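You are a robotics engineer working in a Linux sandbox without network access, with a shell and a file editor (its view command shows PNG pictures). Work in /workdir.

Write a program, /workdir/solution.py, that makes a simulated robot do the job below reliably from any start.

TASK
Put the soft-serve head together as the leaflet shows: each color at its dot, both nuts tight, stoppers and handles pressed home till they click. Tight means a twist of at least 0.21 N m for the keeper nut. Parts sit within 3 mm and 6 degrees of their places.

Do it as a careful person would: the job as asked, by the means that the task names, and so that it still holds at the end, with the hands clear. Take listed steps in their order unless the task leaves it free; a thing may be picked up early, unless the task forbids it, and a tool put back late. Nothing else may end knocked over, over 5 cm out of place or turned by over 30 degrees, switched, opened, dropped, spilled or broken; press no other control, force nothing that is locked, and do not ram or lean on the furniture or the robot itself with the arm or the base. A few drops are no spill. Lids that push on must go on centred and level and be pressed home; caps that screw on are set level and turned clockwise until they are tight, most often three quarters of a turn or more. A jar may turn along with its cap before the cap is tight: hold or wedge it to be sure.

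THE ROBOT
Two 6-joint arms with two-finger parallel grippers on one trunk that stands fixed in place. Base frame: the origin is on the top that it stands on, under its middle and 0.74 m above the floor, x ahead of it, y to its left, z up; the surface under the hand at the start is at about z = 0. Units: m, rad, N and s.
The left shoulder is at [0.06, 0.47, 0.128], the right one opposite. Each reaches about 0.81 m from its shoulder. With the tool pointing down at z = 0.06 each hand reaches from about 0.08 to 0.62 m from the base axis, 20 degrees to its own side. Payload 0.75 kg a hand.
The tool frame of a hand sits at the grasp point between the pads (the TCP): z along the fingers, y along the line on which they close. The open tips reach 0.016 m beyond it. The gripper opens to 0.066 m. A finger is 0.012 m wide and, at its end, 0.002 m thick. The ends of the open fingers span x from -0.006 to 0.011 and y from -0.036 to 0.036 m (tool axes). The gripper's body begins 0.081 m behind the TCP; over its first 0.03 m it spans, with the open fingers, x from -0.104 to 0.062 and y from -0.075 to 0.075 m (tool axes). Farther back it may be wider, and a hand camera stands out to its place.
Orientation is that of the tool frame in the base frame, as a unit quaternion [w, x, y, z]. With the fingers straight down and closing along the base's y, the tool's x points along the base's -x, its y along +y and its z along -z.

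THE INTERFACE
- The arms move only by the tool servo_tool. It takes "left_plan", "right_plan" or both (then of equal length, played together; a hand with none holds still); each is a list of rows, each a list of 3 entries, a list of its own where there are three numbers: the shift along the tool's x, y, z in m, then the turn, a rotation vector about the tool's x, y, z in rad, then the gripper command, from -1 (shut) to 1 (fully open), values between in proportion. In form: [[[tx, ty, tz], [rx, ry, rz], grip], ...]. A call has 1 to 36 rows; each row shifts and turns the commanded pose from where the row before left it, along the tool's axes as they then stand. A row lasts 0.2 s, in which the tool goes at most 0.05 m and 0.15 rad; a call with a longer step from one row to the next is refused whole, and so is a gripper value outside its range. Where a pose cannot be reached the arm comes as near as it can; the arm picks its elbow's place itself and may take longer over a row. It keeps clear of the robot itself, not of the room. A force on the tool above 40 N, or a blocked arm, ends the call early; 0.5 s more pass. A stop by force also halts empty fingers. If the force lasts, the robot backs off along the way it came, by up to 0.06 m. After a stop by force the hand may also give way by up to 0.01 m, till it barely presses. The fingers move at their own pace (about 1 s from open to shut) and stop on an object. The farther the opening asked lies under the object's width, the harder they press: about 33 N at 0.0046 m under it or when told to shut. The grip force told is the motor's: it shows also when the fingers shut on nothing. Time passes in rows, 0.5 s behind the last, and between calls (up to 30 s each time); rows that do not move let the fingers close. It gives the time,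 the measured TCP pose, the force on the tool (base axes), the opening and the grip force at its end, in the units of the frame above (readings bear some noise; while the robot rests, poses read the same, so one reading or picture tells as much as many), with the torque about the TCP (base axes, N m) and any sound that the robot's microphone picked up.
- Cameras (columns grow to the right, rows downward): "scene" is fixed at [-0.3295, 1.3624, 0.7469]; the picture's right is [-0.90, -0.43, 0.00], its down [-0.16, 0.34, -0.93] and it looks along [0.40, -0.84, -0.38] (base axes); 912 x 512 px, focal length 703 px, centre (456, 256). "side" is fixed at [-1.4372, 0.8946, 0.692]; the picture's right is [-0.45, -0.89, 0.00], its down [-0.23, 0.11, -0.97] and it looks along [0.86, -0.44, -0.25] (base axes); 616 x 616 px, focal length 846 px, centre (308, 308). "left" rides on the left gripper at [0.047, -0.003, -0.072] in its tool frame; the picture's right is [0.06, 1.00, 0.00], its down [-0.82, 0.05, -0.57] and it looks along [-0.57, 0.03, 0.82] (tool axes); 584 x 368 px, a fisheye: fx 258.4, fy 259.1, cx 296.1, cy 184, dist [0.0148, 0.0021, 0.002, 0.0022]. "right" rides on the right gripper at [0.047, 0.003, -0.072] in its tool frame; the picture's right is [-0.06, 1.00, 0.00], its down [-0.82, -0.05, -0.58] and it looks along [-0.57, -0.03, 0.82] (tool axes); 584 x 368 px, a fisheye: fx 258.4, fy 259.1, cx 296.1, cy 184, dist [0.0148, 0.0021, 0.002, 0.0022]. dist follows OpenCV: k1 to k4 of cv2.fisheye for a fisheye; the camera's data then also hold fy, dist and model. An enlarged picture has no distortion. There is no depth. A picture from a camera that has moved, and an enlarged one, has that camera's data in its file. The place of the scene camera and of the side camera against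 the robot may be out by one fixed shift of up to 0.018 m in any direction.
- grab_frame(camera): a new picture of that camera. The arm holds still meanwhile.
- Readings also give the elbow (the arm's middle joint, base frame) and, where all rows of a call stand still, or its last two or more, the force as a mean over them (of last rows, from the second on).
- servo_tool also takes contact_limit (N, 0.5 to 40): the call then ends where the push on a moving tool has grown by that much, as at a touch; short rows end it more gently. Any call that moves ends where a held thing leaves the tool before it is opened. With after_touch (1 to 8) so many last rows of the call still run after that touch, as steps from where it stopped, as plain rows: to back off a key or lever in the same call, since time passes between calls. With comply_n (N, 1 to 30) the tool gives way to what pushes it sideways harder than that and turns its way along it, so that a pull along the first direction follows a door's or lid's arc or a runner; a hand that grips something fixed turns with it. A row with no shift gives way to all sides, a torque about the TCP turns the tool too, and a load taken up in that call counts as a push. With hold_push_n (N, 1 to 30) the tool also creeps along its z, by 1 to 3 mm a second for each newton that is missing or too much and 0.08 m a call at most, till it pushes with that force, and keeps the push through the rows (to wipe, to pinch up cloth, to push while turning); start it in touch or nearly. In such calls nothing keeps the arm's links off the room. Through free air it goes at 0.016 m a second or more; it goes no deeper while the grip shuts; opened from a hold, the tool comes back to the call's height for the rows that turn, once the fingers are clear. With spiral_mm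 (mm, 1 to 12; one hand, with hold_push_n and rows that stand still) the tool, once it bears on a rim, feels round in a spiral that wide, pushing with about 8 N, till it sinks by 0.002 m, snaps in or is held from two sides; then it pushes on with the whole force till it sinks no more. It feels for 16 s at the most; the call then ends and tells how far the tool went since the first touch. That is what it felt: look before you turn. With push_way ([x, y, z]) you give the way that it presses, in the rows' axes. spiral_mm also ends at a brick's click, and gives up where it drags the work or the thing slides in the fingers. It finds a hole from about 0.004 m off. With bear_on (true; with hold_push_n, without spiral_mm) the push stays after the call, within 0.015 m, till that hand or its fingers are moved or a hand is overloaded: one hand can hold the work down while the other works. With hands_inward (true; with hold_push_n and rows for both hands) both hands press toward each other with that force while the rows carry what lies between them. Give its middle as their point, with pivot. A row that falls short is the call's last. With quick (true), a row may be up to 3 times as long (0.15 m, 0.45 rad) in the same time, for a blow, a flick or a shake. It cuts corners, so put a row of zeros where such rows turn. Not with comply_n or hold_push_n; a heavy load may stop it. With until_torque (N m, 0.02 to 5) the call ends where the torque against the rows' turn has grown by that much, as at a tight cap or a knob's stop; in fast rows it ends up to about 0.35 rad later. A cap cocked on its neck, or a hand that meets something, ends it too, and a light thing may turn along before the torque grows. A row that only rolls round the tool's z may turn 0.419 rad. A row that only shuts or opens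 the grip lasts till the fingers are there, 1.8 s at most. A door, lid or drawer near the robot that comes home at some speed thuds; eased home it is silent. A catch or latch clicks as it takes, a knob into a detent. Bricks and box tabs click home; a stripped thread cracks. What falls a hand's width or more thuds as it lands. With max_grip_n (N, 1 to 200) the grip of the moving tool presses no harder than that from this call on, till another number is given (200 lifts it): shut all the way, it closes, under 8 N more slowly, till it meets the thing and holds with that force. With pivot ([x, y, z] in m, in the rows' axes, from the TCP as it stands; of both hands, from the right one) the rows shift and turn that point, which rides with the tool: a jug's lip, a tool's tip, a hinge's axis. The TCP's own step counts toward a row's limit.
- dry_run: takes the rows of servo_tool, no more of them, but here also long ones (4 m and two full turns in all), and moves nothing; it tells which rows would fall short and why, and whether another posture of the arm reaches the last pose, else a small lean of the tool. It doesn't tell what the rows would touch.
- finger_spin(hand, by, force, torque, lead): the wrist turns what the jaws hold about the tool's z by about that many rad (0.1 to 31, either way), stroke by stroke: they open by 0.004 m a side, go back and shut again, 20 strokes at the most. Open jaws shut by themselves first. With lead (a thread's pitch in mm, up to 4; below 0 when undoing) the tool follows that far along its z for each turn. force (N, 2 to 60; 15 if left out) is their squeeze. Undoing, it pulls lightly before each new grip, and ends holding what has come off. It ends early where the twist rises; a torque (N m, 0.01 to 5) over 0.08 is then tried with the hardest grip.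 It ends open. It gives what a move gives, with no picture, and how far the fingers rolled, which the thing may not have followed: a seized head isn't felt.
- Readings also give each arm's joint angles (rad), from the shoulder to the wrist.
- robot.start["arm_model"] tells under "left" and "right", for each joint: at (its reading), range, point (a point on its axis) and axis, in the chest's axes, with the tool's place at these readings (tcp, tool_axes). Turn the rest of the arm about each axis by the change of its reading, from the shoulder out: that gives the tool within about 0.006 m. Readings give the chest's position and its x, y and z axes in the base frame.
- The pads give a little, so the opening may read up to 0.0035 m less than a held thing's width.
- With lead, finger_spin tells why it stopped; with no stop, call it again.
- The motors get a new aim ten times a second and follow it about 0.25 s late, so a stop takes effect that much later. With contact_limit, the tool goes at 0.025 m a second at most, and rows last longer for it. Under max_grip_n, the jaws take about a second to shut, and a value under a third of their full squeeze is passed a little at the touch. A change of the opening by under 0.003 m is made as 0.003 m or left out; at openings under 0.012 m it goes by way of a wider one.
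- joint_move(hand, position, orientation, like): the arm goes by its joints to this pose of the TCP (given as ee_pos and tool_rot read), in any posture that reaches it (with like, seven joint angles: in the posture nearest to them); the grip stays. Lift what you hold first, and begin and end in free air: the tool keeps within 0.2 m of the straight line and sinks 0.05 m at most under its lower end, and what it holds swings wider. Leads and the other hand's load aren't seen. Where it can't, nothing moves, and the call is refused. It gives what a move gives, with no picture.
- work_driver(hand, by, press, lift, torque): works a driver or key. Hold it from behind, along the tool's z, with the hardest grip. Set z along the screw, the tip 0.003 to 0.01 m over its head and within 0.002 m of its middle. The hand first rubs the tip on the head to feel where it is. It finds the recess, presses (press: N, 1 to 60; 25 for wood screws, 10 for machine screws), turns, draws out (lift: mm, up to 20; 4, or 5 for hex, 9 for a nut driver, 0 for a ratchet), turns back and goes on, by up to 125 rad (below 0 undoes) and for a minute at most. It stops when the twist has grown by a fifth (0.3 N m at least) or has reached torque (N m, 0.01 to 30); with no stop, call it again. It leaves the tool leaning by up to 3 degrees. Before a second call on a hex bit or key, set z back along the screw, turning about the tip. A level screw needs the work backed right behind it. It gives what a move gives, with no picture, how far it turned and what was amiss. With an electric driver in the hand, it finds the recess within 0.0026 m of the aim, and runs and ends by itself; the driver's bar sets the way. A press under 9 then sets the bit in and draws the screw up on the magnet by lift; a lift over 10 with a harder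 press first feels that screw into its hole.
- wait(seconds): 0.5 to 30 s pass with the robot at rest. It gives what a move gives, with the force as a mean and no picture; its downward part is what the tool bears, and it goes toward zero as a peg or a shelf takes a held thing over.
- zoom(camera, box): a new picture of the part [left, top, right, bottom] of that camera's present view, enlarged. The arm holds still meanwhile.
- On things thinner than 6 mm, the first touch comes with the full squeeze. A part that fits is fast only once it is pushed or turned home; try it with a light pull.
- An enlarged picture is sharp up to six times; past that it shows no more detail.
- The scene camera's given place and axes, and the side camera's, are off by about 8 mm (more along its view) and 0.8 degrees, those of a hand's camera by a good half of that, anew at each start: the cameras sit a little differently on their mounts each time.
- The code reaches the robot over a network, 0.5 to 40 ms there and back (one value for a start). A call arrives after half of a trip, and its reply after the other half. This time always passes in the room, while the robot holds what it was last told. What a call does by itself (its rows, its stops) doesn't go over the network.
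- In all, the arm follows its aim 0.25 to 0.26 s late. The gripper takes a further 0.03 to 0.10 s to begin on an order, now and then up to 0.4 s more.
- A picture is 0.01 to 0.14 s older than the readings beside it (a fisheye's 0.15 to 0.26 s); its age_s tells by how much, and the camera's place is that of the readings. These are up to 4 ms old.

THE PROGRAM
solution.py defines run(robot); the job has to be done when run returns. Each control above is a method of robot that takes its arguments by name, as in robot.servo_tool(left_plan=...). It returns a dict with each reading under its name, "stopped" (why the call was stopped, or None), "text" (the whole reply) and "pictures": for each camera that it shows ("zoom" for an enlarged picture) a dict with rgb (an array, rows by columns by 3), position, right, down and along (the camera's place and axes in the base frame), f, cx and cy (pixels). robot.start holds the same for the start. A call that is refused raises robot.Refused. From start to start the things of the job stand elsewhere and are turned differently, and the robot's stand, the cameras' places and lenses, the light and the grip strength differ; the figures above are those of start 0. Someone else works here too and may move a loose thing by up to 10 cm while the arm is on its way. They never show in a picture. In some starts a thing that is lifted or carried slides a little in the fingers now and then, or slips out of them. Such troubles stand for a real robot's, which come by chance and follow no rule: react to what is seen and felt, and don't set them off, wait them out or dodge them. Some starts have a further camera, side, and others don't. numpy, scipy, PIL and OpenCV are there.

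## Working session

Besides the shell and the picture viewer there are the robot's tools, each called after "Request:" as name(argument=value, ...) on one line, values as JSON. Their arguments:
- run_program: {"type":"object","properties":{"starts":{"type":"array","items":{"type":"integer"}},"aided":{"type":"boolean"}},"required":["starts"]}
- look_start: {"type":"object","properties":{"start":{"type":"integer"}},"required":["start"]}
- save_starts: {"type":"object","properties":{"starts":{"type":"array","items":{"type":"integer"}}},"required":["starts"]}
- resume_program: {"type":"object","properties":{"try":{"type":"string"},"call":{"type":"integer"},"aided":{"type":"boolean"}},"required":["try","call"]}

Start 0 reads:
time_s: 0.0
left_ee_pos: [0.2734, 0.0935, 0.3062]
left_tool_rot: [-0.004, 0.003, 1.0, 0.007]
left_contact_force: [-0.1, 0.3, 0.3]
left_wrist_torque: [-0.01, 0.02, 0.0]
left_width: 0.066
left_gripper_force: 0.1
left_joint angles: [1.054, 0.351, 0.0, 0.82, 0.0, 1.986, 1.049]
left_elbow: [0.139, 0.3309, 0.3892]
right_ee_pos: [0.2705, -0.0993, 0.2858]
right_tool_rot: [-0.004, -0.002, 1.0, -0.006]
right_contact_force: [1.0, 0.4, 0.3]
right_wrist_torque: [-0.02, 0.03, 0.0]
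right_width: 0.066
right_gripper_force: 0.0
right_joint angles: [1.054, 0.288, 0.0, 0.988, 0.0, 1.88, 1.051]
right_elbow: [0.1299, -0.346, 0.3991]
chest position: [0.0001, 0.0, 0.1281]
chest axes: [[1.0, -0.0004, 0.0], [0.0004, 1.0, 0.0], [0.0, 0.0, 1.0]]
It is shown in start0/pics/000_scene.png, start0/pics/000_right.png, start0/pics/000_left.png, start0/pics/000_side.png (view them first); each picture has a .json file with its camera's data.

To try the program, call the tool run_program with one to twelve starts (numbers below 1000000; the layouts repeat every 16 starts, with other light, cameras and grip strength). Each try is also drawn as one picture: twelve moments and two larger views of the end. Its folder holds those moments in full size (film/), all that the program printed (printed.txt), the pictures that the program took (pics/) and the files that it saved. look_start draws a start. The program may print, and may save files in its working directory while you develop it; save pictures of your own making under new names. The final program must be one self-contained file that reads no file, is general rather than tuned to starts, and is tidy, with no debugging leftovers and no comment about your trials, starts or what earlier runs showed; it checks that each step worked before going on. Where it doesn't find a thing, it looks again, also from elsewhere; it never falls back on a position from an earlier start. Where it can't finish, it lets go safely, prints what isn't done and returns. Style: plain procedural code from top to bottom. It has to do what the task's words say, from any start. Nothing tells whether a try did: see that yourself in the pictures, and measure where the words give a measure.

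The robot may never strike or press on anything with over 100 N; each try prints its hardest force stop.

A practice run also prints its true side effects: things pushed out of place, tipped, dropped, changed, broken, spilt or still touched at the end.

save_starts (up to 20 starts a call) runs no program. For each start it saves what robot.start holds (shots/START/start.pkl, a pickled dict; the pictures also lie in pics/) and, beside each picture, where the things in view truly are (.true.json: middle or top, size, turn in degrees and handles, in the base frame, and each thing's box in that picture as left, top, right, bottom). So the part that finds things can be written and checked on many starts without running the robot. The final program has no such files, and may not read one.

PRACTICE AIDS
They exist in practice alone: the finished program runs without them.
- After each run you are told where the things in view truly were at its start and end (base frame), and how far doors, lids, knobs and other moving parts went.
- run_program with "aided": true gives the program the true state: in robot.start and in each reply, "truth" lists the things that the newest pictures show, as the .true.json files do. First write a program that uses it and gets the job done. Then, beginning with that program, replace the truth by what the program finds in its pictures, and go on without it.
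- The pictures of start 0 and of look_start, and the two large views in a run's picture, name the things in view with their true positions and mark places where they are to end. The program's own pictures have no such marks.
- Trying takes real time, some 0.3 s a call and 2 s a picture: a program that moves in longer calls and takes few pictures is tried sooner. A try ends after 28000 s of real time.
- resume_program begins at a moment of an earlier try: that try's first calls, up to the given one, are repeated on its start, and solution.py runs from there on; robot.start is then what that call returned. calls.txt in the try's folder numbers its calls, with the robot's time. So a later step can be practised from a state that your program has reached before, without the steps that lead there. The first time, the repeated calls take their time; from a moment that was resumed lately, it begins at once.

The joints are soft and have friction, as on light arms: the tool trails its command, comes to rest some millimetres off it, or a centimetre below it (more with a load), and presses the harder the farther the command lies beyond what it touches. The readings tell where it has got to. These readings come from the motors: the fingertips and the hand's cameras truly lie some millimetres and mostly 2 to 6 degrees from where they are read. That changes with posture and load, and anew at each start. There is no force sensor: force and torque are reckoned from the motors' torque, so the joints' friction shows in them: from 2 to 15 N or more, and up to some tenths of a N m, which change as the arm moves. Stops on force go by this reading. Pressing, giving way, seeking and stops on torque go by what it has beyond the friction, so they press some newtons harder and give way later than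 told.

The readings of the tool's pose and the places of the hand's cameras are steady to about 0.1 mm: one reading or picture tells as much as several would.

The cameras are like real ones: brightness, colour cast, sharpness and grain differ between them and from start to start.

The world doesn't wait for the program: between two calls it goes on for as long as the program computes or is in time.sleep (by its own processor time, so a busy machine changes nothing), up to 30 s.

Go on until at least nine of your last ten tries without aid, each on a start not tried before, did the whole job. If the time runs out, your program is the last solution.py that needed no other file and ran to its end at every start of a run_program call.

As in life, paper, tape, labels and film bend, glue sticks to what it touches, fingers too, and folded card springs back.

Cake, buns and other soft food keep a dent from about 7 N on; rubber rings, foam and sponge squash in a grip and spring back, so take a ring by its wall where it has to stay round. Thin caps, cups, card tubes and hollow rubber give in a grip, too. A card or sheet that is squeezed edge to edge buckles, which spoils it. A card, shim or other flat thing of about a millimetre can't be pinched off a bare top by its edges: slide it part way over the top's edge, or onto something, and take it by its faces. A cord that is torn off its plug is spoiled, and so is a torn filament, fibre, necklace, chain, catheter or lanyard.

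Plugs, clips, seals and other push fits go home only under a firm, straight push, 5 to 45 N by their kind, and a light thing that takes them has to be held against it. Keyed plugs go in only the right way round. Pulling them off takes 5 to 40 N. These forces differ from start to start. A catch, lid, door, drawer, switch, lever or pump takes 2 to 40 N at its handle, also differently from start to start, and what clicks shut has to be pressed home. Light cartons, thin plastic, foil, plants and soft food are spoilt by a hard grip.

```bash
cd /workdir; ls -laR . | head -50; cat start0/pics/*.json; nproc; python3 -c "import cv2, numpy, scipy; print(cv2.__version__, numpy.__version__, scipy.__version__)"
```

```text
.:
total 16
drwxr-xr-x  4 agent agent 4096 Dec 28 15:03 .
drwxr-xr-x 22 root  root  4096 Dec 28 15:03 ..
drwxr-xr-x  2 agent agent 4096 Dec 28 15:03 pics
drwxr-xr-x  3 agent agent 4096 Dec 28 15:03 start0

./pics:
total 8
drwxr-xr-x 2 agent agent 4096 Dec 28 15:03 .
drwxr-xr-x 4 agent agent 4096 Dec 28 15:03 ..

./start0:
total 12
drwxr-xr-x 3 agent agent 4096 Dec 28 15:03 .
drwxr-xr-x 4 agent agent 4096 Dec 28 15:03 ..
drwxr-xr-x 2 agent agent 4096 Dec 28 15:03 pics

./start0/pics:
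total 1796
drwxr-xr-x 2 agent agent   4096 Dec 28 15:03 .
drwxr-xr-x 3 agent agent   4096 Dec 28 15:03 ..
-rw-r--r-- 1 agent agent    269 Jan  1  1970 000_left.json
-rw-r--r-- 1 agent agent 284974 Jan  1  1970 000_left.png
-rw-r--r-- 1 agent agent    273 Jan  1  1970 000_right.json
-rw-r--r-- 1 agent agent 290092 Jan  1  1970 000_right.png
-rw-r--r-- 1 agent agent    200 Jan  1  1970 000_scene.json
-rw-r--r-- 1 agent agent 735961 Jan  1  1970 000_scene.png
-rw-r--r-- 1 agent agent    199 Jan  1  1970 000_side.json
-rw-r--r-- 1 agent agent 499245 Jan  1  1970 000_side.png
{"position": [0.2279, 0.0907, 0.378], "right": [-0.0519, 0.9985, 0.0131], "down": [0.8214, 0.0351, 0.5693], "along": [0.568, 0.0403, -0.822], "f": 258.4, "cx": 296.1, "cy": 184.0, "fy": 259.1, "dist": [0.0148, 0.0021, 0.002, 0.0022], "model": "fisheye", "age_s": 0.183}{"position": [0.2229, -0.0958, 0.3585], "right": [0.0582, 0.9982, -0.0141], "down": [0.821, -0.0398, 0.5696], "along": [0.568, -0.0446, -0.8218], "f": 258.4, "cx": 296.1, "cy": 184.0, "fy": 259.1, "dist": [0.0148, 0.0021, 0.002, 0.0022], "model": "fisheye", "age_s": 0.177}{"position": [-0.3295, 1.3624, 0.7469], "right": [-0.9035, -0.4287, 0.0], "down": [-0.1609, 0.3392, -0.9268], "along": [0.3973, -0.8374, -0.3754], "f": 703.4, "cx": 456.0, "cy": 256.0, "age_s": 0.107}{"position": [-1.4372, 0.8946, 0.692], "right": [-0.4518, -0.8921, 0.0], "down": [-0.2257, 0.1143, -0.9675], "along": [0.8631, -0.4371, -0.2529], "f": 846.2, "cx": 308.0, "cy": 308.0, "age_s": 0.074}2
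4.12.0 2.3.5 1.16.1
```

View /workdir/start0/pics/000_scene.png

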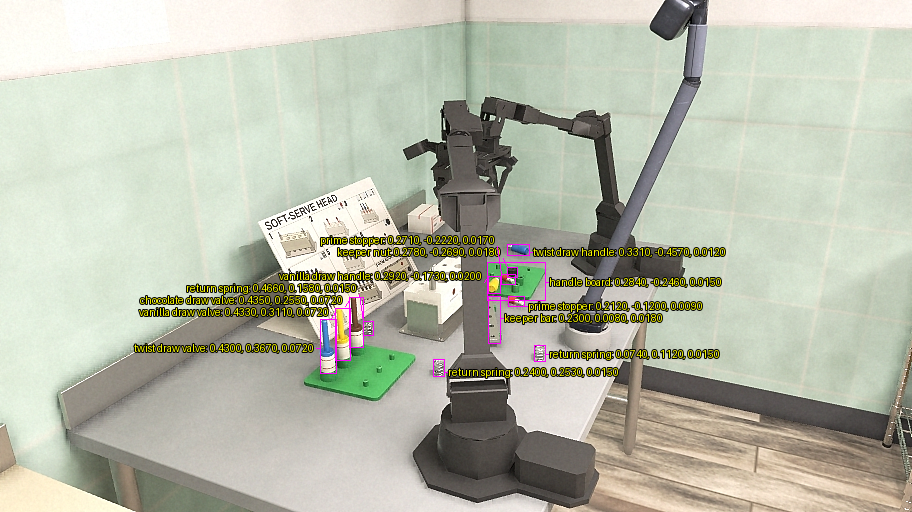

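View /workdir/start0/pics/000_right.png

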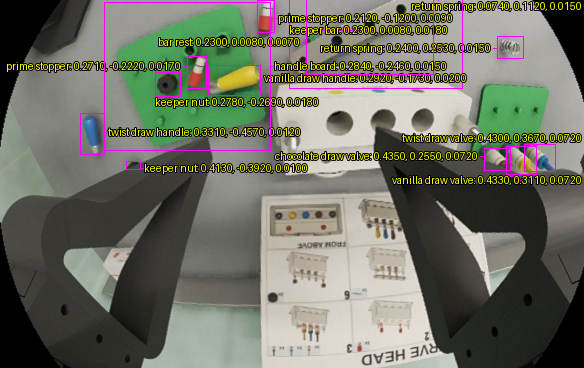

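View /workdir/start0/pics/000_left.png

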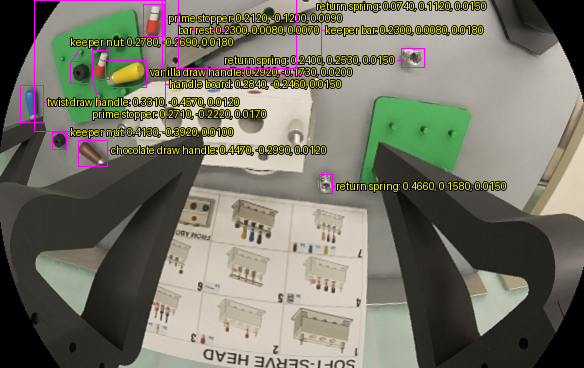

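View /workdir/start0/pics/000_side.png

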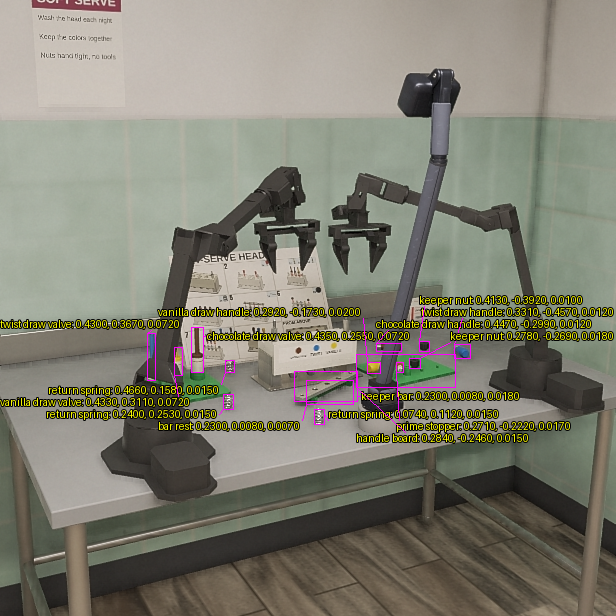

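Request:
save_starts(starts=[0,1,2,3,4,5,6,7,8,9,10,11,12,13,14,15])

```text
shots/0: start.pkl, pics/000_scene.true.json, pics/000_right.true.json, pics/000_left.true.json, pics/000_side.true.json
shots/1: start.pkl, pics/000_scene.true.json, pics/000_right.true.json, pics/000_left.true.json, pics/000_side.true.json
shots/2: start.pkl, pics/000_scene.true.json, pics/000_right.true.json, pics/000_left.true.json, pics/000_side.true.json
shots/3: start.pkl, pics/000_scene.true.json, pics/000_right.true.json, pics/000_left.true.json, pics/000_side.true.json
shots/4: start.pkl, pics/000_scene.true.json, pics/000_right.true.json, pics/000_left.true.json, pics/000_side.true.json
shots/5: start.pkl, pics/000_scene.true.json, pics/000_right.true.json, pics/000_left.true.json, pics/000_side.true.json
shots/6: start.pkl, pics/000_scene.true.json, pics/000_right.true.json, pics/000_left.true.json, pics/000_side.true.json
shots/7: start.pkl, pics/000_scene.true.json, pics/000_right.true.json, pics/000_left.true.json, pics/000_side.true.json
shots/8: start.pkl, pics/000_scene.true.json, pics/000_right.true.json, pics/000_left.true.json, pics/000_side.true.json
shots/9: start.pkl, pics/000_scene.true.json, pics/000_right.true.json, pics/000_left.true.json, pics/000_side.true.json
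shots/10: start.pkl, pics/000_scene.true.json, pics/000_right.true.json, pics/000_left.true.json, pics/000_side.true.json
shots/11: start.pkl, pics/000_scene.true.json, pics/000_right.true.json, pics/000_left.true.json, pics/000_side.true.json
shots/12: start.pkl, pics/000_scene.true.json, pics/000_right.true.json, pics/000_left.true.json, pics/000_side.true.json
shots/13: start.pkl, pics/000_scene.true.json, pics/000_right.true.json, pics/000_left.true.json
shots/14: start.pkl, pics/000_scene.true.json, pics/000_right.true.json, pics/000_left.true.json, pics/000_side.true.json
shots/15: start.pkl, pics/000_scene.true.json, pics/000_right.true.json, pics/000_left.true.json, pics/000_side.true.json
```

```bash
cd /workdir; ls -R shots | head -40; cat shots/0/pics/*scene*.true.json; free -g
```

```text
shots:
0
1
10
11
12
13
14
15
2
3
4
5
6
7
8
9

shots/0:
pics
start.pkl

shots/0/pics:
000_left.json
000_left.png
000_left.true.json
000_right.json
000_right.png
000_right.true.json
000_scene.json
000_scene.png
000_scene.true.json
000_side.json
000_side.png
000_side.true.json

shots/1:
pics
start.pkl

{"time_s": 0.0, "things": [{"name": "chocolate draw valve", "centre": [0.435, 0.255, 0.072], "size": [0.028, 0.028, 0.128], "yaw": -87.0, "tilt": 0, "foot_top_z": [0.008, 0.136], "box": [349, 297, 363, 347]}, {"name": "return spring", "centre": [0.074, 0.112, 0.015], "size": [0.022, 0.022, 0.029], "yaw": 5.0, "tilt": 0, "foot_top_z": [0.0, 0.029], "box": [534, 345, 545, 361]}, {"name": "twist draw valve", "centre": [0.43, 0.367, 0.072], "size": [0.028, 0.028, 0.128], "yaw": -87.0, "tilt": 0, "foot_top_z": [0.008, 0.136], "box": [320, 319, 336, 373]}, {"name": "return spring", "centre": [0.466, 0.158, 0.015], "size": [0.022, 0.022, 0.029], "yaw": -120.0, "tilt": 0, "foot_top_z":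 [0.0, 0.029], "box": [363, 321, 373, 335]}, {"name": "vanilla draw valve", "centre": [0.433, 0.311, 0.072], "size": [0.028, 0.028, 0.128], "yaw": -87.0, "tilt": 0, "foot_top_z": [0.008, 0.136], "box": [335, 308, 350, 360]}, {"name": "return spring", "centre": [0.24, 0.253, 0.015], "size": [0.022, 0.022, 0.029], "yaw": -50.0, "tilt": 0, "foot_top_z": [0.0, 0.029], "box": [433, 359, 444, 376]}, {"name": "keeper bar", "centre": [0.23, 0.008, 0.018], "size": [0.224, 0.03, 0.008], "yaw": -63.0, "tilt": 0, "foot_top_z": [0.014, 0.022], "box": [488, 296, 500, 343]}, {"name": "chocolate draw handle", "centre": [0.447, -0.299, 0.012], "size": [0.026, 0.026, 0.067], "yaw": -32.0, "tilt": 87, "foot_top_z": [-0.006, 0.029]}, {"name": "twist draw handle", "centre": [0.331, -0.457, 0.012], "size": [0.026, 0.026, 0.067], "yaw": -95.0, "tilt": 87, "foot_top_z": [-0.006, 0.029], "box": [507, 244, 529, 255]}, {"name": "vanilla draw handle", "centre": [0.292, -0.173, 0.02], "size": [0.026, 0.026, 0.067], "yaw": 0.0, "tilt": 87, "foot_top_z": [0.002, 0.037], "box": [488, 276, 500, 293]}, {"name": "prime stopper", "centre": [0.212, -0.12, 0.009], "size": [0.018, 0.018, 0.04], "yaw": -102.0, "tilt": 90, "foot_top_z": [0.0, 0.018], "box": [508, 296, 524, 306]}, {"name": "keeper nut", "centre": [0.278, -0.269, 0.018], "size": [0.028, 0.028, 0.02], "yaw": 151.0, "tilt": 0, "foot_top_z": [0.008, 0.028], "box": [507, 267, 517, 277]}, {"name": "prime stopper", "centre": [0.271, -0.222, 0.017], "size": [0.018, 0.018, 0.04], "yaw": 59.0, "tilt": 90, "foot_top_z": [0.006, 0.028], "box": [501, 274, 515, 284]}, {"name": "keeper nut", "centre": [0.413, -0.392, 0.01], "size": [0.028, 0.028, 0.02], "yaw": 25.0, "tilt": 0, "foot_top_z": [0.0, 0.02]}, {"name": "bar rest", "centre": [0.23, 0.008, 0.007], "size":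 [0.154, 0.044, 0.014], "yaw": -63.0, "tilt": 0, "foot_top_z": [0.0, 0.014]}, {"name": "handle board", "centre": [0.284, -0.246, 0.015], "size": [0.2, 0.17, 0.029], "yaw": -84.0, "tilt": 0, "foot_top_z": [0.0, 0.029], "box": [487, 262, 545, 300]}]}               total        used        free      shared  buff/cache   available
Mem:               3           0           3           0           0           3
Swap:              0           0           0
```

```bash
cd /workdir; cat > show_truth.py <<'E'
import json,glob,sys
for s in range(16):
    seen={}
    for f in sorted(glob.glob(f'shots/{s}/pics/*.true.json')):
        d=json.load(open(f))
        for t in d['things']:
            seen[(t['name'],tuple(t['centre']))]=t
        extra={k:v for k,v in d.items() if k not in('things','time_s')}
        if extra: print(extra)
    print('== start',s)
    for k in sorted(seen):
        t=seen[k]
        ex={a:b for a,b in t.items() if a not in ('name','centre','size','yaw','tilt','foot_top_z','box')}
        print('  ',t['name'][:16].ljust(16),t['centre'],t['yaw'],t['tilt'], (t['size'] if s==0 else ''), ex or '')
E
python3 show_truth.py | head -120
python3 -c "
import pickle
d=pickle.load(open('shots/0/start.pkl','rb'))
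for k,v in d.items():
    if k!='pictures': print(k,':',v)
print({k:{a:(b if a!='rgb' else b.shape) for a,b in v.items()} for k,v in d['pictures'].items()})
"
```

```text
== start 0
   bar rest         [0.23, 0.008, 0.007] -63.0 0 [0.154, 0.044, 0.014] 
   chocolate draw h [0.447, -0.299, 0.012] -32.0 87 [0.026, 0.026, 0.067] 
   chocolate draw v [0.435, 0.255, 0.072] -87.0 0 [0.028, 0.028, 0.128] 
   handle board     [0.284, -0.246, 0.015] -84.0 0 [0.2, 0.17, 0.029] 
   keeper bar       [0.23, 0.008, 0.018] -63.0 0 [0.224, 0.03, 0.008] 
   keeper nut       [0.278, -0.269, 0.018] 151.0 0 [0.028, 0.028, 0.02] 
   keeper nut       [0.413, -0.392, 0.01] 25.0 0 [0.028, 0.028, 0.02] 
   prime stopper    [0.212, -0.12, 0.009] -102.0 90 [0.018, 0.018, 0.04] 
   prime stopper    [0.271, -0.222, 0.017] 59.0 90 [0.018, 0.018, 0.04] 
   return spring    [0.074, 0.112, 0.015] 5.0 0 [0.022, 0.022, 0.029] 
   return spring    [0.24, 0.253, 0.015] -50.0 0 [0.022, 0.022, 0.029] 
   return spring    [0.466, 0.158, 0.015] -120.0 0 [0.022, 0.022, 0.029] 
   twist draw handl [0.331, -0.457, 0.012] -95.0 87 [0.026, 0.026, 0.067] 
   twist draw valve [0.43, 0.367, 0.072] -87.0 0 [0.028, 0.028, 0.128] 
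   vanilla draw han [0.292, -0.173, 0.02] 0.0 87 [0.026, 0.026, 0.067] 
   vanilla draw val [0.433, 0.311, 0.072] -87.0 0 [0.028, 0.028, 0.128] 
== start 1
   bar rest         [0.19, 0.145, 0.007] -87.0 0  
   chocolate draw h [0.443, -0.242, 0.02] -55.0 87  
   chocolate draw v [0.406, 0.276, 0.072] -113.0 0  
   keeper bar       [0.19, 0.145, 0.018] -87.0 0  
   keeper nut       [0.216, -0.26, 0.01] 144.0 0  
   keeper nut       [0.342, -0.225, 0.018] -102.0 0  
   prime stopper    [0.234, -0.022, 0.009] -91.0 90  
   prime stopper    [0.244, -0.189, 0.009] -153.0 90  
   return spring    [0.112, 0.265, 0.015] -80.0 0  
   return spring    [0.179, 0.292, 0.015] 133.0 0  
   return spring    [0.448, 0.066, 0.015] 76.0 0  
   twist draw handl [0.521, -0.28, 0.012] 39.0 87  
   twist draw valve [0.45, 0.379, 0.072] -113.0 0  
   valve board      [0.39, 0.344, 0.014] -113.0 0  
   vanilla draw han [0.389, -0.054, 0.012] -79.0 87  
   vanilla draw val [0.428, 0.327, 0.072] -113.0 0  
== start 2
   chocolate draw h [0.332, -0.225, 0.042] -90.0 0  
   chocolate draw v [0.359, 0.222, 0.072] -102.0 0  
   keeper bar       [0.175, 0.029, 0.018] -70.0 0  
   keeper nut       [0.115, -0.229, 0.01] -141.0 0  
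   keeper nut       [0.342, -0.378, 0.01] 28.0 0  
   prime stopper    [0.085, -0.091, 0.009] 43.0 90  
   prime stopper    [0.152, -0.132, 0.009] -118.0 90  
   return spring    [0.153, 0.201, 0.015] -156.0 0  
   return spring    [0.165, 0.247, 0.015] 3.0 0  
   return spring    [0.215, 0.447, 0.015] 1.0 0  
   soft-serve head  [0.516, -0.075, 0.133] -98.0 0  
   twist draw handl [0.239, -0.404, 0.012] -94.0 87  
   twist draw valve [0.382, 0.332, 0.072] -102.0 0  
   valve board      [0.329, 0.286, 0.014] -102.0 0  
   vanilla draw han [0.291, -0.192, 0.02] -133.0 87  
   vanilla draw val [0.371, 0.277, 0.072] -102.0 0  
== start 3
   bar rest         [0.184, 0.04, 0.007] -89.0 0  
   chocolate draw h [0.376, -0.31, 0.02] -175.0 87  
   chocolate draw v [0.4, 0.223, 0.072] -92.0 0  
   keeper bar       [0.184, 0.04, 0.018] -89.0 0  
   keeper nut       [0.128, -0.212, 0.01] -167.0 0  
   keeper nut       [0.258, -0.302, 0.01] -3.0 0  
   prime stopper    [0.21, -0.203, 0.009] 48.0 90  
   prime stopper    [0.22, -0.137, 0.009] 34.0 90  
   return spring    [0.249, 0.07, 0.015] -135.0 0  
   return spring    [0.282, -0.072, 0.017] 104.0 15  
   return spring    [0.289, 0.412, 0.015] -28.0 0  
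   twist draw handl [0.427, -0.402, 0.019] 27.0 85  
   twist draw valve [0.404, 0.335, 0.072] -92.0 0  
   valve board      [0.36, 0.281, 0.014] -92.0 0  
   vanilla draw han [0.362, -0.176, 0.012] -115.0 87  
   vanilla draw val [0.402, 0.279, 0.072] -92.0 0  
== start 4
   bar rest         [0.211, 0.041, 0.007] -94.0 0  
   chocolate draw h [0.468, -0.123, 0.012] 79.0 87  
   chocolate draw v [0.301, 0.205, 0.072] -89.0 0  
   keeper bar       [0.211, 0.041, 0.018] -94.0 0  
   keeper nut       [0.226, -0.383, 0.018] -91.0 0  
   keeper nut       [0.227, -0.331, 0.018] -91.0 0  
   prime stopper    [0.191, -0.238, 0.017] -58.0 90  
   prime stopper    [0.24, -0.113, 0.009] 56.0 90  
   return spring    [0.305, 0.427, 0.015] 142.0 0  
   return spring    [0.421, 0.175, 0.015] -95.0 0  
   return spring    [0.462, -0.037, 0.015] -4.0 0  
   twist draw handl [0.294, -0.31, 0.02] -26.0 87  
   twist draw valve [0.3, 0.317, 0.072] -89.0 0  
   valve board      [0.258, 0.26, 0.014] -89.0 0  
   vanilla draw han [0.274, -0.229, 0.02] -81.0 87  
   vanilla draw val [0.3, 0.261, 0.072] -89.0 0  
== start 5
   bar rest         [0.182, 0.069, 0.007] -93.0 0  
   chocolate draw h [0.398, -0.231, 0.02] -100.0 87  
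   chocolate draw v [0.403, 0.314, 0.072] -77.0 0  
   keeper bar       [0.182, 0.069, 0.018] -93.0 0  
   keeper nut       [0.087, -0.264, 0.01] -20.0 0  
   keeper nut       [0.35, -0.274, 0.018] 142.0 0  
   prime stopper    [0.304, -0.227, 0.017] -166.0 90  
   prime stopper    [0.367, -0.059, 0.009] 90.0 90  
   return spring    [0.11, 0.296, 0.015] -37.0 0  
   return spring    [0.272, 0.138, 0.015] -124.0 0  
   return spring    [0.331, 0.557, 0.015] -12.0 0  
   twist draw handl [0.387, -0.327, 0.016] -159.0 97  
   twist draw valve [0.378, 0.424, 0.072] -77.0 0  
   valve board      [0.35, 0.36, 0.014] -77.0 0  
   vanilla draw han [0.402, -0.138, 0.02] -80.0 87  
   vanilla draw val [0.391, 0.369, 0.072] -77.0 0  
== start 6
   bar rest         [0.145, -0.005, 0.007] -118.0 0  
   chocolate draw h [0.363, -0.185, 0.042] -90.0 0  
   chocolate draw v [0.353, 0.301, 0.072] -90.0 0  
   handle board     [0.321, -0.185, 0.015] -90.0 0  
   keeper bar       [0.145, -0.005, 0.018] -118.0 0  
   keeper nut       [0.053, -0.171, 0.01] -100.0 0  
   keeper nut       [0.407, -0.355, 0.01] 158.0 0  
   prime stopper    [0.119, -0.178, 0.009] 148.0 90  
   prime stopper    [0.184, -0.22, 0.009] 155.0 90  
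   return spring    [0.234, -0.029, 0.017] -83.0 18  
   return spring    [0.247, 0.244, 0.011] -175.0 90  
   return spring    [0.405, 0.203, 0.015] 152.0 0  
   twist draw handl [0.362, -0.245, 0.042] -90.0 0  
   twist draw valve [0.352, 0.413, 0.072] -90.0 0  
   vanilla draw han [0.363, -0.125, 0.042] -90.0 0  
   vanilla draw val [0.352, 0.357, 0.072] -90.0 0  
== start 7
stopped : None
text : time_s: 0.0
left_ee_pos: [0.2734, 0.0935, 0.3062]
left_tool_rot: [-0.004, 0.003, 1.0, 0.007]
left_contact_force: [-0.1, 0.3, 0.3]
left_wrist_torque: [-0.01, 0.02, 0.0]
left_width: 0.066
left_gripper_force: 0.1
left_joint angles: [1.054, 0.351, 0.0, 0.82, 0.0, 1.986, 1.049]
left_elbow: [0.139, 0.3309, 0.3892]
right_ee_pos: [0.2705, -0.0993, 0.2858]
right_tool_rot: [-0.004, -0.002, 1.0, -0.006]
right_contact_force: [1.0, 0.4, 0.3]
right_wrist_torque: [-0.02, 0.03, 0.0]
right_width: 0.066
right_gripper_force: 0.0
right_joint angles: [1.054, 0.288, 0.0, 0.988, 0.0, 1.88, 1.051]
right_elbow: [0.1299, -0.346, 0.3991]
chest position: [0.0001, 0.0, 0.1281]
chest axes: [[1.0, -0.0004, 0.0], [0.0004, 1.0, 0.0], [0.0, 0.0, 1.0]]
time_s : 0.0
left_ee_pos : [0.2734, 0.0935, 0.3062]
left_tool_rot : [-0.004, 0.003, 1.0, 0.007]
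left_contact_force : [-0.1, 0.3, 0.3]
left_wrist_torque : [-0.01, 0.02, 0.0]
left_width : 0.066
left_gripper_force : 0.1
left_joint angles : [1.054, 0.351, 0.0, 0.82, 0.0, 1.986, 1.049]
left_elbow : [0.139, 0.3309, 0.3892]
right_ee_pos : [0.2705, -0.0993, 0.2858]
right_tool_rot : [-0.004, -0.002, 1.0, -0.006]
right_contact_force : [1.0, 0.4, 0.3]
right_wrist_torque : [-0.02, 0.03, 0.0]
right_width : 0.066
right_gripper_force : 0.0
right_joint angles : [1.054, 0.288, 0.0, 0.988, 0.0, 1.88, 1.051]
right_elbow : [0.1299, -0.346, 0.3991]
chest position : [0.0001, 0.0, 0.1281]
chest axes : [[1.0, -0.0004, 0.0], [0.0004, 1.0, 0.0], [0.0, 0.0, 1.0]]
arm_model : {'left': {'at': [1.05505, 0.35151, 0.0, 0.82013, 0.00017, 1.98566, 1.04894], 'range': [[-3.05433, 3.05433], [-1.81514, 1.22173], [0.0, 0.0], [0.03491, 3.10669], [-3.05433, 3.05433], [-1.8326, 2.19911], [-3.05433, 3.05433]], 'point': [[0.06, 0.47, -0.048], [0.06, 0.47, 0.0], [0.06, 0.47, 0.0], [0.1385, 0.3315, 0.2612], [0.2294, 0.1712, 0.3389], [0.2748, 0.091, 0.3778], [0.274, 0.0925, 0.273]], 'axis': [[0.0, 0.0, -1.0], [0.8699, 0.4932, 0.0], [0.0, 0.0, 0.0], [0.8699, 0.4932, 0.0], [-0.4544, 0.8016, -0.3886], [0.87, 0.4931, -0.0002], [0.008, -0.0136, 0.9999]], 'slides': [False, False, False, False, False, False, False], 'tcp': [0.2733, 0.0938, 0.1781], 'tool_axes': [[-1.0, 0.0053, 0.0072], [0.0054, 0.9999, 0.0135], [-0.0072, 0.0136, -0.9999]]}, 'right': {'at': [1.05488, 0.28868, 0.0, 0.98821, 0.00017, 1.87955, 1.05016], 'range': [[-3.05433, 3.05433], [-1.81514, 1.22173], [0.0, 0.0], [0.03491, 3.10669], [-3.05433, 3.05433], [-1.8326, 2.19911], [-3.05433, 3.05433]], 'point': [[0.06, -0.47, -0.048], [0.06, -0.47, 0.0], [0.06, -0.47, 0.0], [0.1303, -0.3461, 0.2707], [0.2247, -0.1796, 0.3286], [0.272, -0.0963, 0.3576], [0.2712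, -0.0977, 0.2529]], 'axis': [[0.0, 0.0, 1.0], [-0.8698, 0.4934, 0.0], [0.0, 0.0, 0.0], [-0.8698, 0.4934, 0.0], [0.4722, 0.8325, 0.2898], [-0.8698, 0.4933, 0.0001], [-0.0074, -0.0128, -0.9999]], 'slides': [False, False, False, False, False, False, False], 'tcp': [0.2705, -0.0989, 0.1579], 'tool_axes': [[-1.0, -0.004, 0.0067], [-0.004, 0.9999, -0.0128], [-0.0066, -0.0128, -0.9999]]}}
{'scene': {'position': array([-0.3295,  1.3624,  0.7469]), 'right': array([-0.9035, -0.4287,  0.    ]), 'down': array([-0.1609,  0.3392, -0.9268]), 'along': array([ 0.3973, -0.8374, -0.3754]), 'f': 703.4, 'cx': 456.0, 'cy': 256.0, 'age_s': 0.107, 'rgb': (512, 912, 3)}, 'right': {'position': array([ 0.2229, -0.0958,  0.3585]), 'right': array([ 0.0582,  0.9982, -0.0141]), 'down': array([ 0.821 , -0.0398,  0.5696]), 'along': array([ 0.568 , -0.0446, -0.8218]), 'f': 258.4, 'cx': 296.1, 'cy': 184.0, 'fy': 259.1, 'dist': array([0.0148, 0.0021, 0.002 , 0.0022]), 'model': 'fisheye', 'age_s': 0.177, 'rgb': (368, 584, 3)}, 'left': {'position': array([0.2279, 0.0907, 0.378 ]), 'right': array([-0.0519,  0.9985,  0.0131]), 'down': array([0.8214, 0.0351, 0.5693]), 'along': array([ 0.568 ,  0.0403, -0.822 ]), 'f': 258.4, 'cx': 296.1, 'cy': 184.0, 'fy': 259.1, 'dist': array([0.0148, 0.0021, 0.002 , 0.0022]), 'model': 'fisheye', 'age_s': 0.183, 'rgb': (368, 584, 3)}, 'side': {'position': array([-1.4372,  0.8946,  0.692 ]), 'right': array([-0.4518, -0.8921,  0.    ]), 'down': array([-0.2257,  0.1143, -0.9675]), 'along': array([ 0.8631, -0.4371, -0.2529]), 'f': 846.2, 'cx': 308.0, 'cy': 308.0, 'age_s': 0.074, 'rgb': (616, 616, 3)}}
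```

```bash
cd /workdir; python3 show_truth.py | tail -n +120 | grep -v "draw v" | cut -c1-70; python3 - <<'E'
import json,glob
seen={}
for f in sorted(glob.glob('shots/*/pics/*.true.json')):
    for t in json.load(open(f))['things']:
        if t['name'] in('soft-serve head',) or t['name'] not in seen:
            seen[t['name']]=1; print(f,t)
E
cat > solution.py <<'E'
import numpy as np
def run(robot):
    r = robot.zoom(camera='scene', box=[250,170,420,340])
    r = robot.zoom(camera='side', box=[190,240,340,390])
    r = robot.zoom(camera='right', box=[250,190,450,368])
    r = robot.zoom(camera='left', box=[130,180,380,368])
    r = robot.zoom(camera='side', box=[250,310,370,420])
    r = robot.zoom(camera='scene', box=[295,285,425,405])
    r = robot.zoom(camera='side', box=[360,320,480,400])
    r = robot.zoom(camera='right', box=[70,0,290,180])
    r = robot.zoom(camera='scene', box=[390,240,490,350])
    print(r['text'])
    print({a:(b if a!='rgb' else b.shape) for a,b in r['pictures']['zoom'].items()})
    print(r.keys())
E
```

```text
== start 7
   bar rest         [0.185, -0.022, 0.007] -98.0 0  
   chocolate draw h [0.472, -0.211, 0.012] -7.0 87  
   keeper bar       [0.185, -0.022, 0.018] -98.0 0  
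   keeper nut       [0.244, -0.388, 0.018] 117.0 0  
   keeper nut       [0.3, -0.358, 0.018] 101.0 0  
   prime stopper    [0.29, -0.152, 0.009] 30.0 90  
   prime stopper    [0.308, -0.266, 0.017] -134.0 90  
   return spring    [0.188, 0.256, 0.023] 32.0 0  
   return spring    [0.211, 0.122, 0.015] 140.0 0  
   return spring    [0.391, 0.188, 0.015] 26.0 0  
   twist draw handl [0.327, -0.415, 0.016] 175.0 96  
   valve board      [0.266, 0.284, 0.014] -89.0 0  
   vanilla draw han [0.4, -0.216, 0.019] -79.0 85  
== start 8
   bar rest         [0.17, -0.07, 0.007] -86.0 0  
   chocolate draw h [0.35, -0.37, 0.02] -4.0 87  
   handle board     [0.334, -0.347, 0.015] -79.0 0  
   keeper bar       [0.17, -0.07, 0.018] -86.0 0  
   keeper nut       [0.03, -0.257, 0.01] 96.0 0  
   keeper nut       [0.13, -0.277, 0.014] 91.0 90  
   prime stopper    [0.09, -0.165, 0.009] -80.0 90  
   prime stopper    [0.177, -0.237, 0.009] 144.0 90  
   return spring    [0.067, -0.102, 0.015] 166.0 0  
   return spring    [0.214, 0.031, 0.011] -97.0 90  
   return spring    [0.342, 0.11, 0.015] -25.0 0  
   twist draw handl [0.382, -0.432, 0.02] 126.0 87  
   vanilla draw han [0.299, -0.197, 0.014] -40.0 91  
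== start 9
   bar rest         [0.194, -0.095, 0.007] -99.0 0  
   chocolate draw h [0.339, -0.352, 0.02] 83.0 87  
   keeper bar       [0.194, -0.095, 0.018] -99.0 0  
   keeper nut       [0.124, -0.31, 0.01] 25.0 0  
   keeper nut       [0.274, -0.326, 0.018] 12.0 0  
   prime stopper    [0.233, -0.269, 0.009] -14.0 90  
   prime stopper    [0.277, -0.184, 0.009] 100.0 90  
   return spring    [0.286, 0.14, 0.023] 148.0 0  
   return spring    [0.422, 0.345, 0.015] -59.0 0  
   return spring    [0.497, 0.264, 0.015] -153.0 0  
   twist draw handl [0.43, -0.395, 0.02] 163.0 87  
   valve board      [0.323, 0.192, 0.014] -105.0 0  
   vanilla draw han [0.446, -0.301, 0.019] -103.0 85  
== start 10
   chocolate draw h [0.383, -0.33, 0.015] 151.0 96  
   handle board     [0.282, -0.368, 0.015] -61.0 0  
   keeper bar       [0.138, -0.047, 0.018] -96.0 0  
   keeper nut       [0.266, -0.371, 0.018] -106.0 0  
   keeper nut       [0.281, -0.496, 0.013] -64.0 31  
   prime stopper    [0.167, -0.287, 0.009] -102.0 90  
   prime stopper    [0.232, -0.318, 0.017] 17.0 90  
   return spring    [0.211, -0.061, 0.011] 80.0 90  
   return spring    [0.233, 0.22, 0.023] -11.0 0  
   return spring    [0.39, 0.137, 0.015] 153.0 0  
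   twist draw handl [0.319, -0.425, 0.02] 23.0 87  
   valve board      [0.235, 0.247, 0.014] -96.0 0  
   vanilla draw han [0.281, -0.25, 0.018] 170.0 102  
== start 11
   chocolate draw h [0.409, -0.161, 0.012] -29.0 87  
   keeper bar       [0.158, -0.015, 0.018] -90.0 0  
   keeper nut       [0.242, -0.398, 0.018] -71.0 0  
   keeper nut       [0.267, -0.34, 0.018] -147.0 0  
   prime stopper    [0.221, -0.24, 0.017] -98.0 90  
   prime stopper    [0.266, -0.156, 0.009] -126.0 90  
   return spring    [0.162, 0.272, 0.011] -83.0 90  
   return spring    [0.267, 0.163, 0.011] -5.0 90  
   return spring    [0.421, 0.047, 0.015] -164.0 0  
   soft-serve head  [0.57, -0.078, 0.133] -90.0 0  
   twist draw handl [0.414, -0.36, 0.012] 144.0 87  
   valve board      [0.265, 0.285, 0.014] -83.0 0  
   vanilla draw han [0.347, -0.149, 0.012] -50.0 87  
== start 12
   bar rest         [0.246, -0.038, 0.007] -98.0 0  
   chocolate draw h [0.435, -0.388, 0.017] -51.0 100  
   handle board     [0.343, -0.361, 0.015] -89.0 0  
   keeper bar       [0.246, -0.038, 0.018] -98.0 0  
   keeper nut       [0.265, -0.449, 0.018] -107.0 0  
   keeper nut       [0.355, -0.375, 0.018] -16.0 0  
   prime stopper    [0.247, -0.282, 0.012] 82.0 100  
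   prime stopper    [0.279, -0.328, 0.017] 169.0 90  
   return spring    [0.155, 0.039, 0.015] -78.0 0  
   return spring    [0.241, 0.113, 0.015] -2.0 0  
   return spring    [0.362, 0.278, 0.011] -179.0 90  
   twist draw handl [0.502, -0.51, 0.012] -71.0 87  
   vanilla draw han [0.446, -0.263, 0.012] 62.0 87  
== start 13
   bar rest         [0.189, 0.063, 0.007] -73.0 0  
   chocolate draw h [0.44, -0.22, 0.019] -117.0 85  
   handle board     [0.352, -0.229, 0.015] -93.0 0  
   keeper bar       [0.189, 0.063, 0.018] -73.0 0  
   keeper nut       [0.22, -0.127, 0.01] 71.0 0  
   keeper nut       [0.381, -0.262, 0.018] 9.0 0  
   prime stopper    [0.284, -0.135, 0.017] 63.0 90  
   prime stopper    [0.312, -0.199, 0.029] -93.0 0  
   return spring    [0.176, 0.224, 0.015] -68.0 0  
   return spring    [0.27, 0.174, 0.011] -100.0 90  
   return spring    [0.328, 0.454, 0.011] -172.0 90  
   twist draw handl [0.443, -0.363, 0.012] 156.0 87  
   vanilla draw han [0.414, -0.119, 0.017] 150.0 77  
== start 14
   bar rest         [0.202, -0.004, 0.007] -82.0 0  
   chocolate draw h [0.41, -0.327, 0.02] 5.0 87  
   keeper bar       [0.202, -0.004, 0.018] -82.0 0  
   keeper nut       [0.155, -0.305, 0.01] -32.0 0  
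   keeper nut       [0.31, -0.299, 0.018] -130.0 0  
   prime stopper    [0.089, -0.136, 0.009] 11.0 90  
   prime stopper    [0.197, -0.168, 0.009] 120.0 90  
   return spring    [0.096, 0.109, 0.015] -148.0 0  
   return spring    [0.19, 0.31, 0.015] -152.0 0  
   return spring    [0.458, 0.192, 0.015] -122.0 0  
   twist draw handl [0.365, -0.389, 0.019] -109.0 85  
   valve board      [0.331, 0.243, 0.014] -82.0 0  
   vanilla draw han [0.323, -0.143, 0.013] -61.0 91  
== start 15
   bar rest         [0.233, 0.005, 0.007] -92.0 0  
   chocolate draw h [0.563, -0.228, 0.012] -9.0 87  
   keeper bar       [0.233, 0.005, 0.018] -92.0 0  
   keeper nut       [0.362, -0.458, 0.01] -29.0 0  
   keeper nut       [0.4, -0.395, 0.01] 16.0 0  
   prime stopper    [0.304, -0.236, 0.029] -76.0 0  
   prime stopper    [0.346, -0.174, 0.017] 77.0 90  
   return spring    [0.175, 0.112, 0.015] 141.0 0  
   return spring    [0.182, 0.28, 0.011] -74.0 90  
   return spring    [0.19, 0.406, 0.015] 57.0 0  
   twist draw handl [0.406, -0.301, 0.042] -76.0 0  
   valve board      [0.299, 0.243, 0.014] -84.0 0  
   vanilla draw han [0.487, -0.213, 0.012] -172.0 87  
shots/0/pics/000_left.true.json {'name': 'chocolate draw valve', 'centre': [0.435, 0.255, 0.072], 'size': [0.028, 0.028, 0.128], 'yaw': -87.0, 'tilt': 0, 'foot_top_z': [0.008, 0.136]}
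shots/0/pics/000_left.true.json {'name': 'return spring', 'centre': [0.074, 0.112, 0.015], 'size': [0.022, 0.022, 0.029], 'yaw': 5.0, 'tilt': 0, 'foot_top_z': [0.0, 0.029], 'box': [316, -90, 339, -67]}
shots/0/pics/000_left.true.json {'name': 'twist draw valve', 'centre': [0.43, 0.367, 0.072], 'size': [0.028, 0.028, 0.128], 'yaw': -87.0, 'tilt': 0, 'foot_top_z': [0.008, 0.136]}
shots/0/pics/000_left.true.json {'name': 'vanilla draw valve', 'centre': [0.433, 0.311, 0.072], 'size': [0.028, 0.028, 0.128], 'yaw': -87.0, 'tilt': 0, 'foot_top_z': [0.008, 0.136]}
shots/0/pics/000_left.true.json {'name': 'keeper bar', 'centre': [0.23, 0.008, 0.018], 'size': [0.224, 0.03, 0.008], 'yaw': -63.0, 'tilt': 0, 'foot_top_z': [0.014, 0.022], 'box': [162, -14, 321, 74]}
shots/0/pics/000_left.true.json {'name': 'chocolate draw handle', 'centre': [0.447, -0.299, 0.012], 'size': [0.026, 0.026, 0.067], 'yaw': -32.0, 'tilt': 87, 'foot_top_z': [-0.006, 0.029], 'box': [78, 140, 107, 166]}
shots/0/pics/000_left.true.json {'name': 'twist draw handle', 'centre': [0.331, -0.457, 0.012], 'size': [0.026, 0.026, 0.067], 'yaw': -95.0, 'tilt': 87, 'foot_top_z': [-0.006, 0.029], 'box': [20, 85, 43, 122]}
shots/0/pics/000_left.true.json {'name': 'vanilla draw handle', 'centre': [0.292, -0.173, 0.02], 'size': [0.026, 0.026, 0.067], 'yaw': 0.0, 'tilt': 87, 'foot_top_z': [0.002, 0.037], 'box': [105, 60, 146, 87]}
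shots/0/pics/000_left.true.json {'name': 'prime stopper', 'centre': [0.212, -0.12, 0.009], 'size': [0.018, 0.018, 0.04], 'yaw': -102.0, 'tilt': 90, 'foot_top_z': [0.0, 0.018], 'box': [143, 4, 164, 36]}
shots/0/pics/000_left.true.json {'name': 'keeper nut', 'centre': [0.278, -0.269, 0.018], 'size': [0.028, 0.028, 0.02], 'yaw': 151.0, 'tilt': 0, 'foot_top_z': [0.008, 0.028], 'box': [70, 61, 92, 83]}
shots/0/pics/000_left.true.json {'name': 'bar rest', 'centre': [0.23, 0.008, 0.007], 'size': [0.154, 0.044, 0.014], 'yaw': -63.0, 'tilt': 0, 'foot_top_z': [0.0, 0.014], 'box': [178, -10, 296, 68]}
shots/0/pics/000_left.true.json {'name': 'handle board', 'centre': [0.284, -0.246, 0.015], 'size': [0.2, 0.17, 0.029], 'yaw': -84.0, 'tilt': 0, 'foot_top_z': [0.0, 0.029], 'box': [34, 0, 165, 131]}
shots/1/pics/000_left.true.json {'name': 'valve board', 'centre': [0.39, 0.344, 0.014], 'size': [0.18, 0.17, 0.028], 'yaw': -113.0, 'tilt': 0, 'foot_top_z': [0.0, 0.028], 'box': [286, 64, 427, 194]}
shots/11/pics/000_left.true.json {'name': 'soft-serve head leaflet', 'centre': [0.57, -0.078, 0.133], 'size': [0.42, 0.193, 0.265], 'yaw': -90.0, 'tilt': 0, 'foot_top_z': [0.0, 0.265], 'box': [64, 175, 297, 372]}
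```

Request:
run_program(starts=[0])

```text
start 0: the program ran to its end; ended at 0 s after 9 calls; force stops 0; side effects: none; picture: runs/002_start0/film.png
truly, at the start (base frame, m): chocolate draw valve middle [0.435, 0.255, 0.072], turned -87.0 degrees; return spring middle [0.074, 0.112, 0.015], turned 5.0 degrees; twist draw valve middle [0.43, 0.367, 0.072], turned -87.0 degrees; return spring middle [0.466, 0.158, 0.015], turned -120.0 degrees; vanilla draw valve middle [0.433, 0.311, 0.072], turned -87.0 degrees; return spring middle [0.24, 0.253, 0.015], turned -50.0 degrees; keeper bar middle [0.23, 0.008, 0.018], turned -63.0 degrees; chocolate draw handle middle [0.447, -0.299, 0.012], turned -32.0 degrees; twist draw handle middle [0.331, -0.457, 0.012], turned -95.0 degrees; vanilla draw handle middle [0.292, -0.173, 0.02], turned 0.0 degrees; prime stopper middle [0.212, -0.12, 0.009], turned -102.0 degrees; keeper nut middle [0.278, -0.269, 0.018], turned 151.0 degrees; prime stopper middle [0.271, -0.222, 0.017], turned 59.0 degrees; keeper nut middle [0.413, -0.392, 0.01], turned 25.0 degrees; bar rest middle [0.23, 0.008, 0.007], turned -63.0 degrees; handle board middle [0.284, -0.246, 0.015], turned -84.0 degrees
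truly, at the end (base frame, m): chocolate draw valve middle [0.435, 0.255, 0.072], turned -87.0 degrees; return spring middle [0.074, 0.112, 0.015], turned 5.0 degrees; twist draw valve middle [0.43, 0.367, 0.072], turned -87.0 degrees; return spring middle [0.466, 0.158, 0.015], turned -120.0 degrees; vanilla draw valve middle [0.433, 0.311, 0.072], turned -87.0 degrees; return spring middle [0.24, 0.253, 0.015], turned -50.0 degrees; keeper bar middle [0.23, 0.008, 0.018], turned -63.0 degrees; chocolate draw handle middle [0.447, -0.299, 0.012], turned -32.0 degrees; twist draw handle middle [0.331, -0.457, 0.012], turned -95.0 degrees; vanilla draw handle middle [0.292, -0.173, 0.02], turned 0.0 degrees; prime stopper middle [0.212, -0.12, 0.009], turned -102.0 degrees; keeper nut middle [0.278, -0.269, 0.018], turned 151.0 degrees; prime stopper middle [0.271, -0.222, 0.017], turned 59.0 degrees; keeper nut middle [0.413, -0.392, 0.01], turned 25.0 degrees; bar rest middle [0.23, 0.008, 0.007], turned -63.0 degrees; handle board middle [0.284, -0.246, 0.015], turned -84.0 degrees
4.65 times; it has an f, cx and cy of its own
{'position': array([-0.3295,  1.3624,  0.7469]), 'right': array([-0.9035, -0.4287,  0.    ]), 'down': array([-0.1609,  0.3392, -0.9268]), 'along': array([ 0.3973, -0.8374, -0.3754]), 'f': 3273.8, 'cx': 530.5, 'cy': 74.5, 'age_s': 0.088, 'rgb': (512, 912, 3)}
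dict_keys(['stopped', 'text', '4.65 times; it has an f, cx and cy of its own', 'pictures'])
```

```bash
cd /workdir; ls -R runs | head -60; cat runs/002_start0/printed.txt
```

```text
runs:
002_start0

runs/002_start0:
calls.txt
film
film.png
pics
printed.txt
solution.py

runs/002_start0/film:
00_0s.png
01_0s.png
02_0s.png
03_0s.png
04_0s.png
05_0s.png
06_0s.png
07_0s.png
08_0s.png
09_0s.png
10_0s.png
11_0s.png

runs/002_start0/pics:
000_left.json
000_left.png
000_right.json
000_right.png
000_scene.json
000_scene.png
000_side.json
000_side.png
001_zoom.json
001_zoom.png
002_zoom.json
002_zoom.png
003_zoom.json
003_zoom.png
004_zoom.json
004_zoom.png
005_zoom.json
005_zoom.png
006_zoom.json
006_zoom.png
007_zoom.json
007_zoom.png
008_zoom.json
008_zoom.png
009_zoom.json
009_zoom.png
4.65 times; it has an f, cx and cy of its own
{'position': array([-0.3295,  1.3624,  0.7469]), 'right': array([-0.9035, -0.4287,  0.    ]), 'down': array([-0.1609,  0.3392, -0.9268]), 'along': array([ 0.3973, -0.8374, -0.3754]), 'f': 3273.8, 'cx': 530.5, 'cy': 74.5, 'age_s': 0.088, 'rgb': (512, 912, 3)}
dict_keys(['stopped', 'text', '4.65 times; it has an f, cx and cy of its own', 'pictures'])
```

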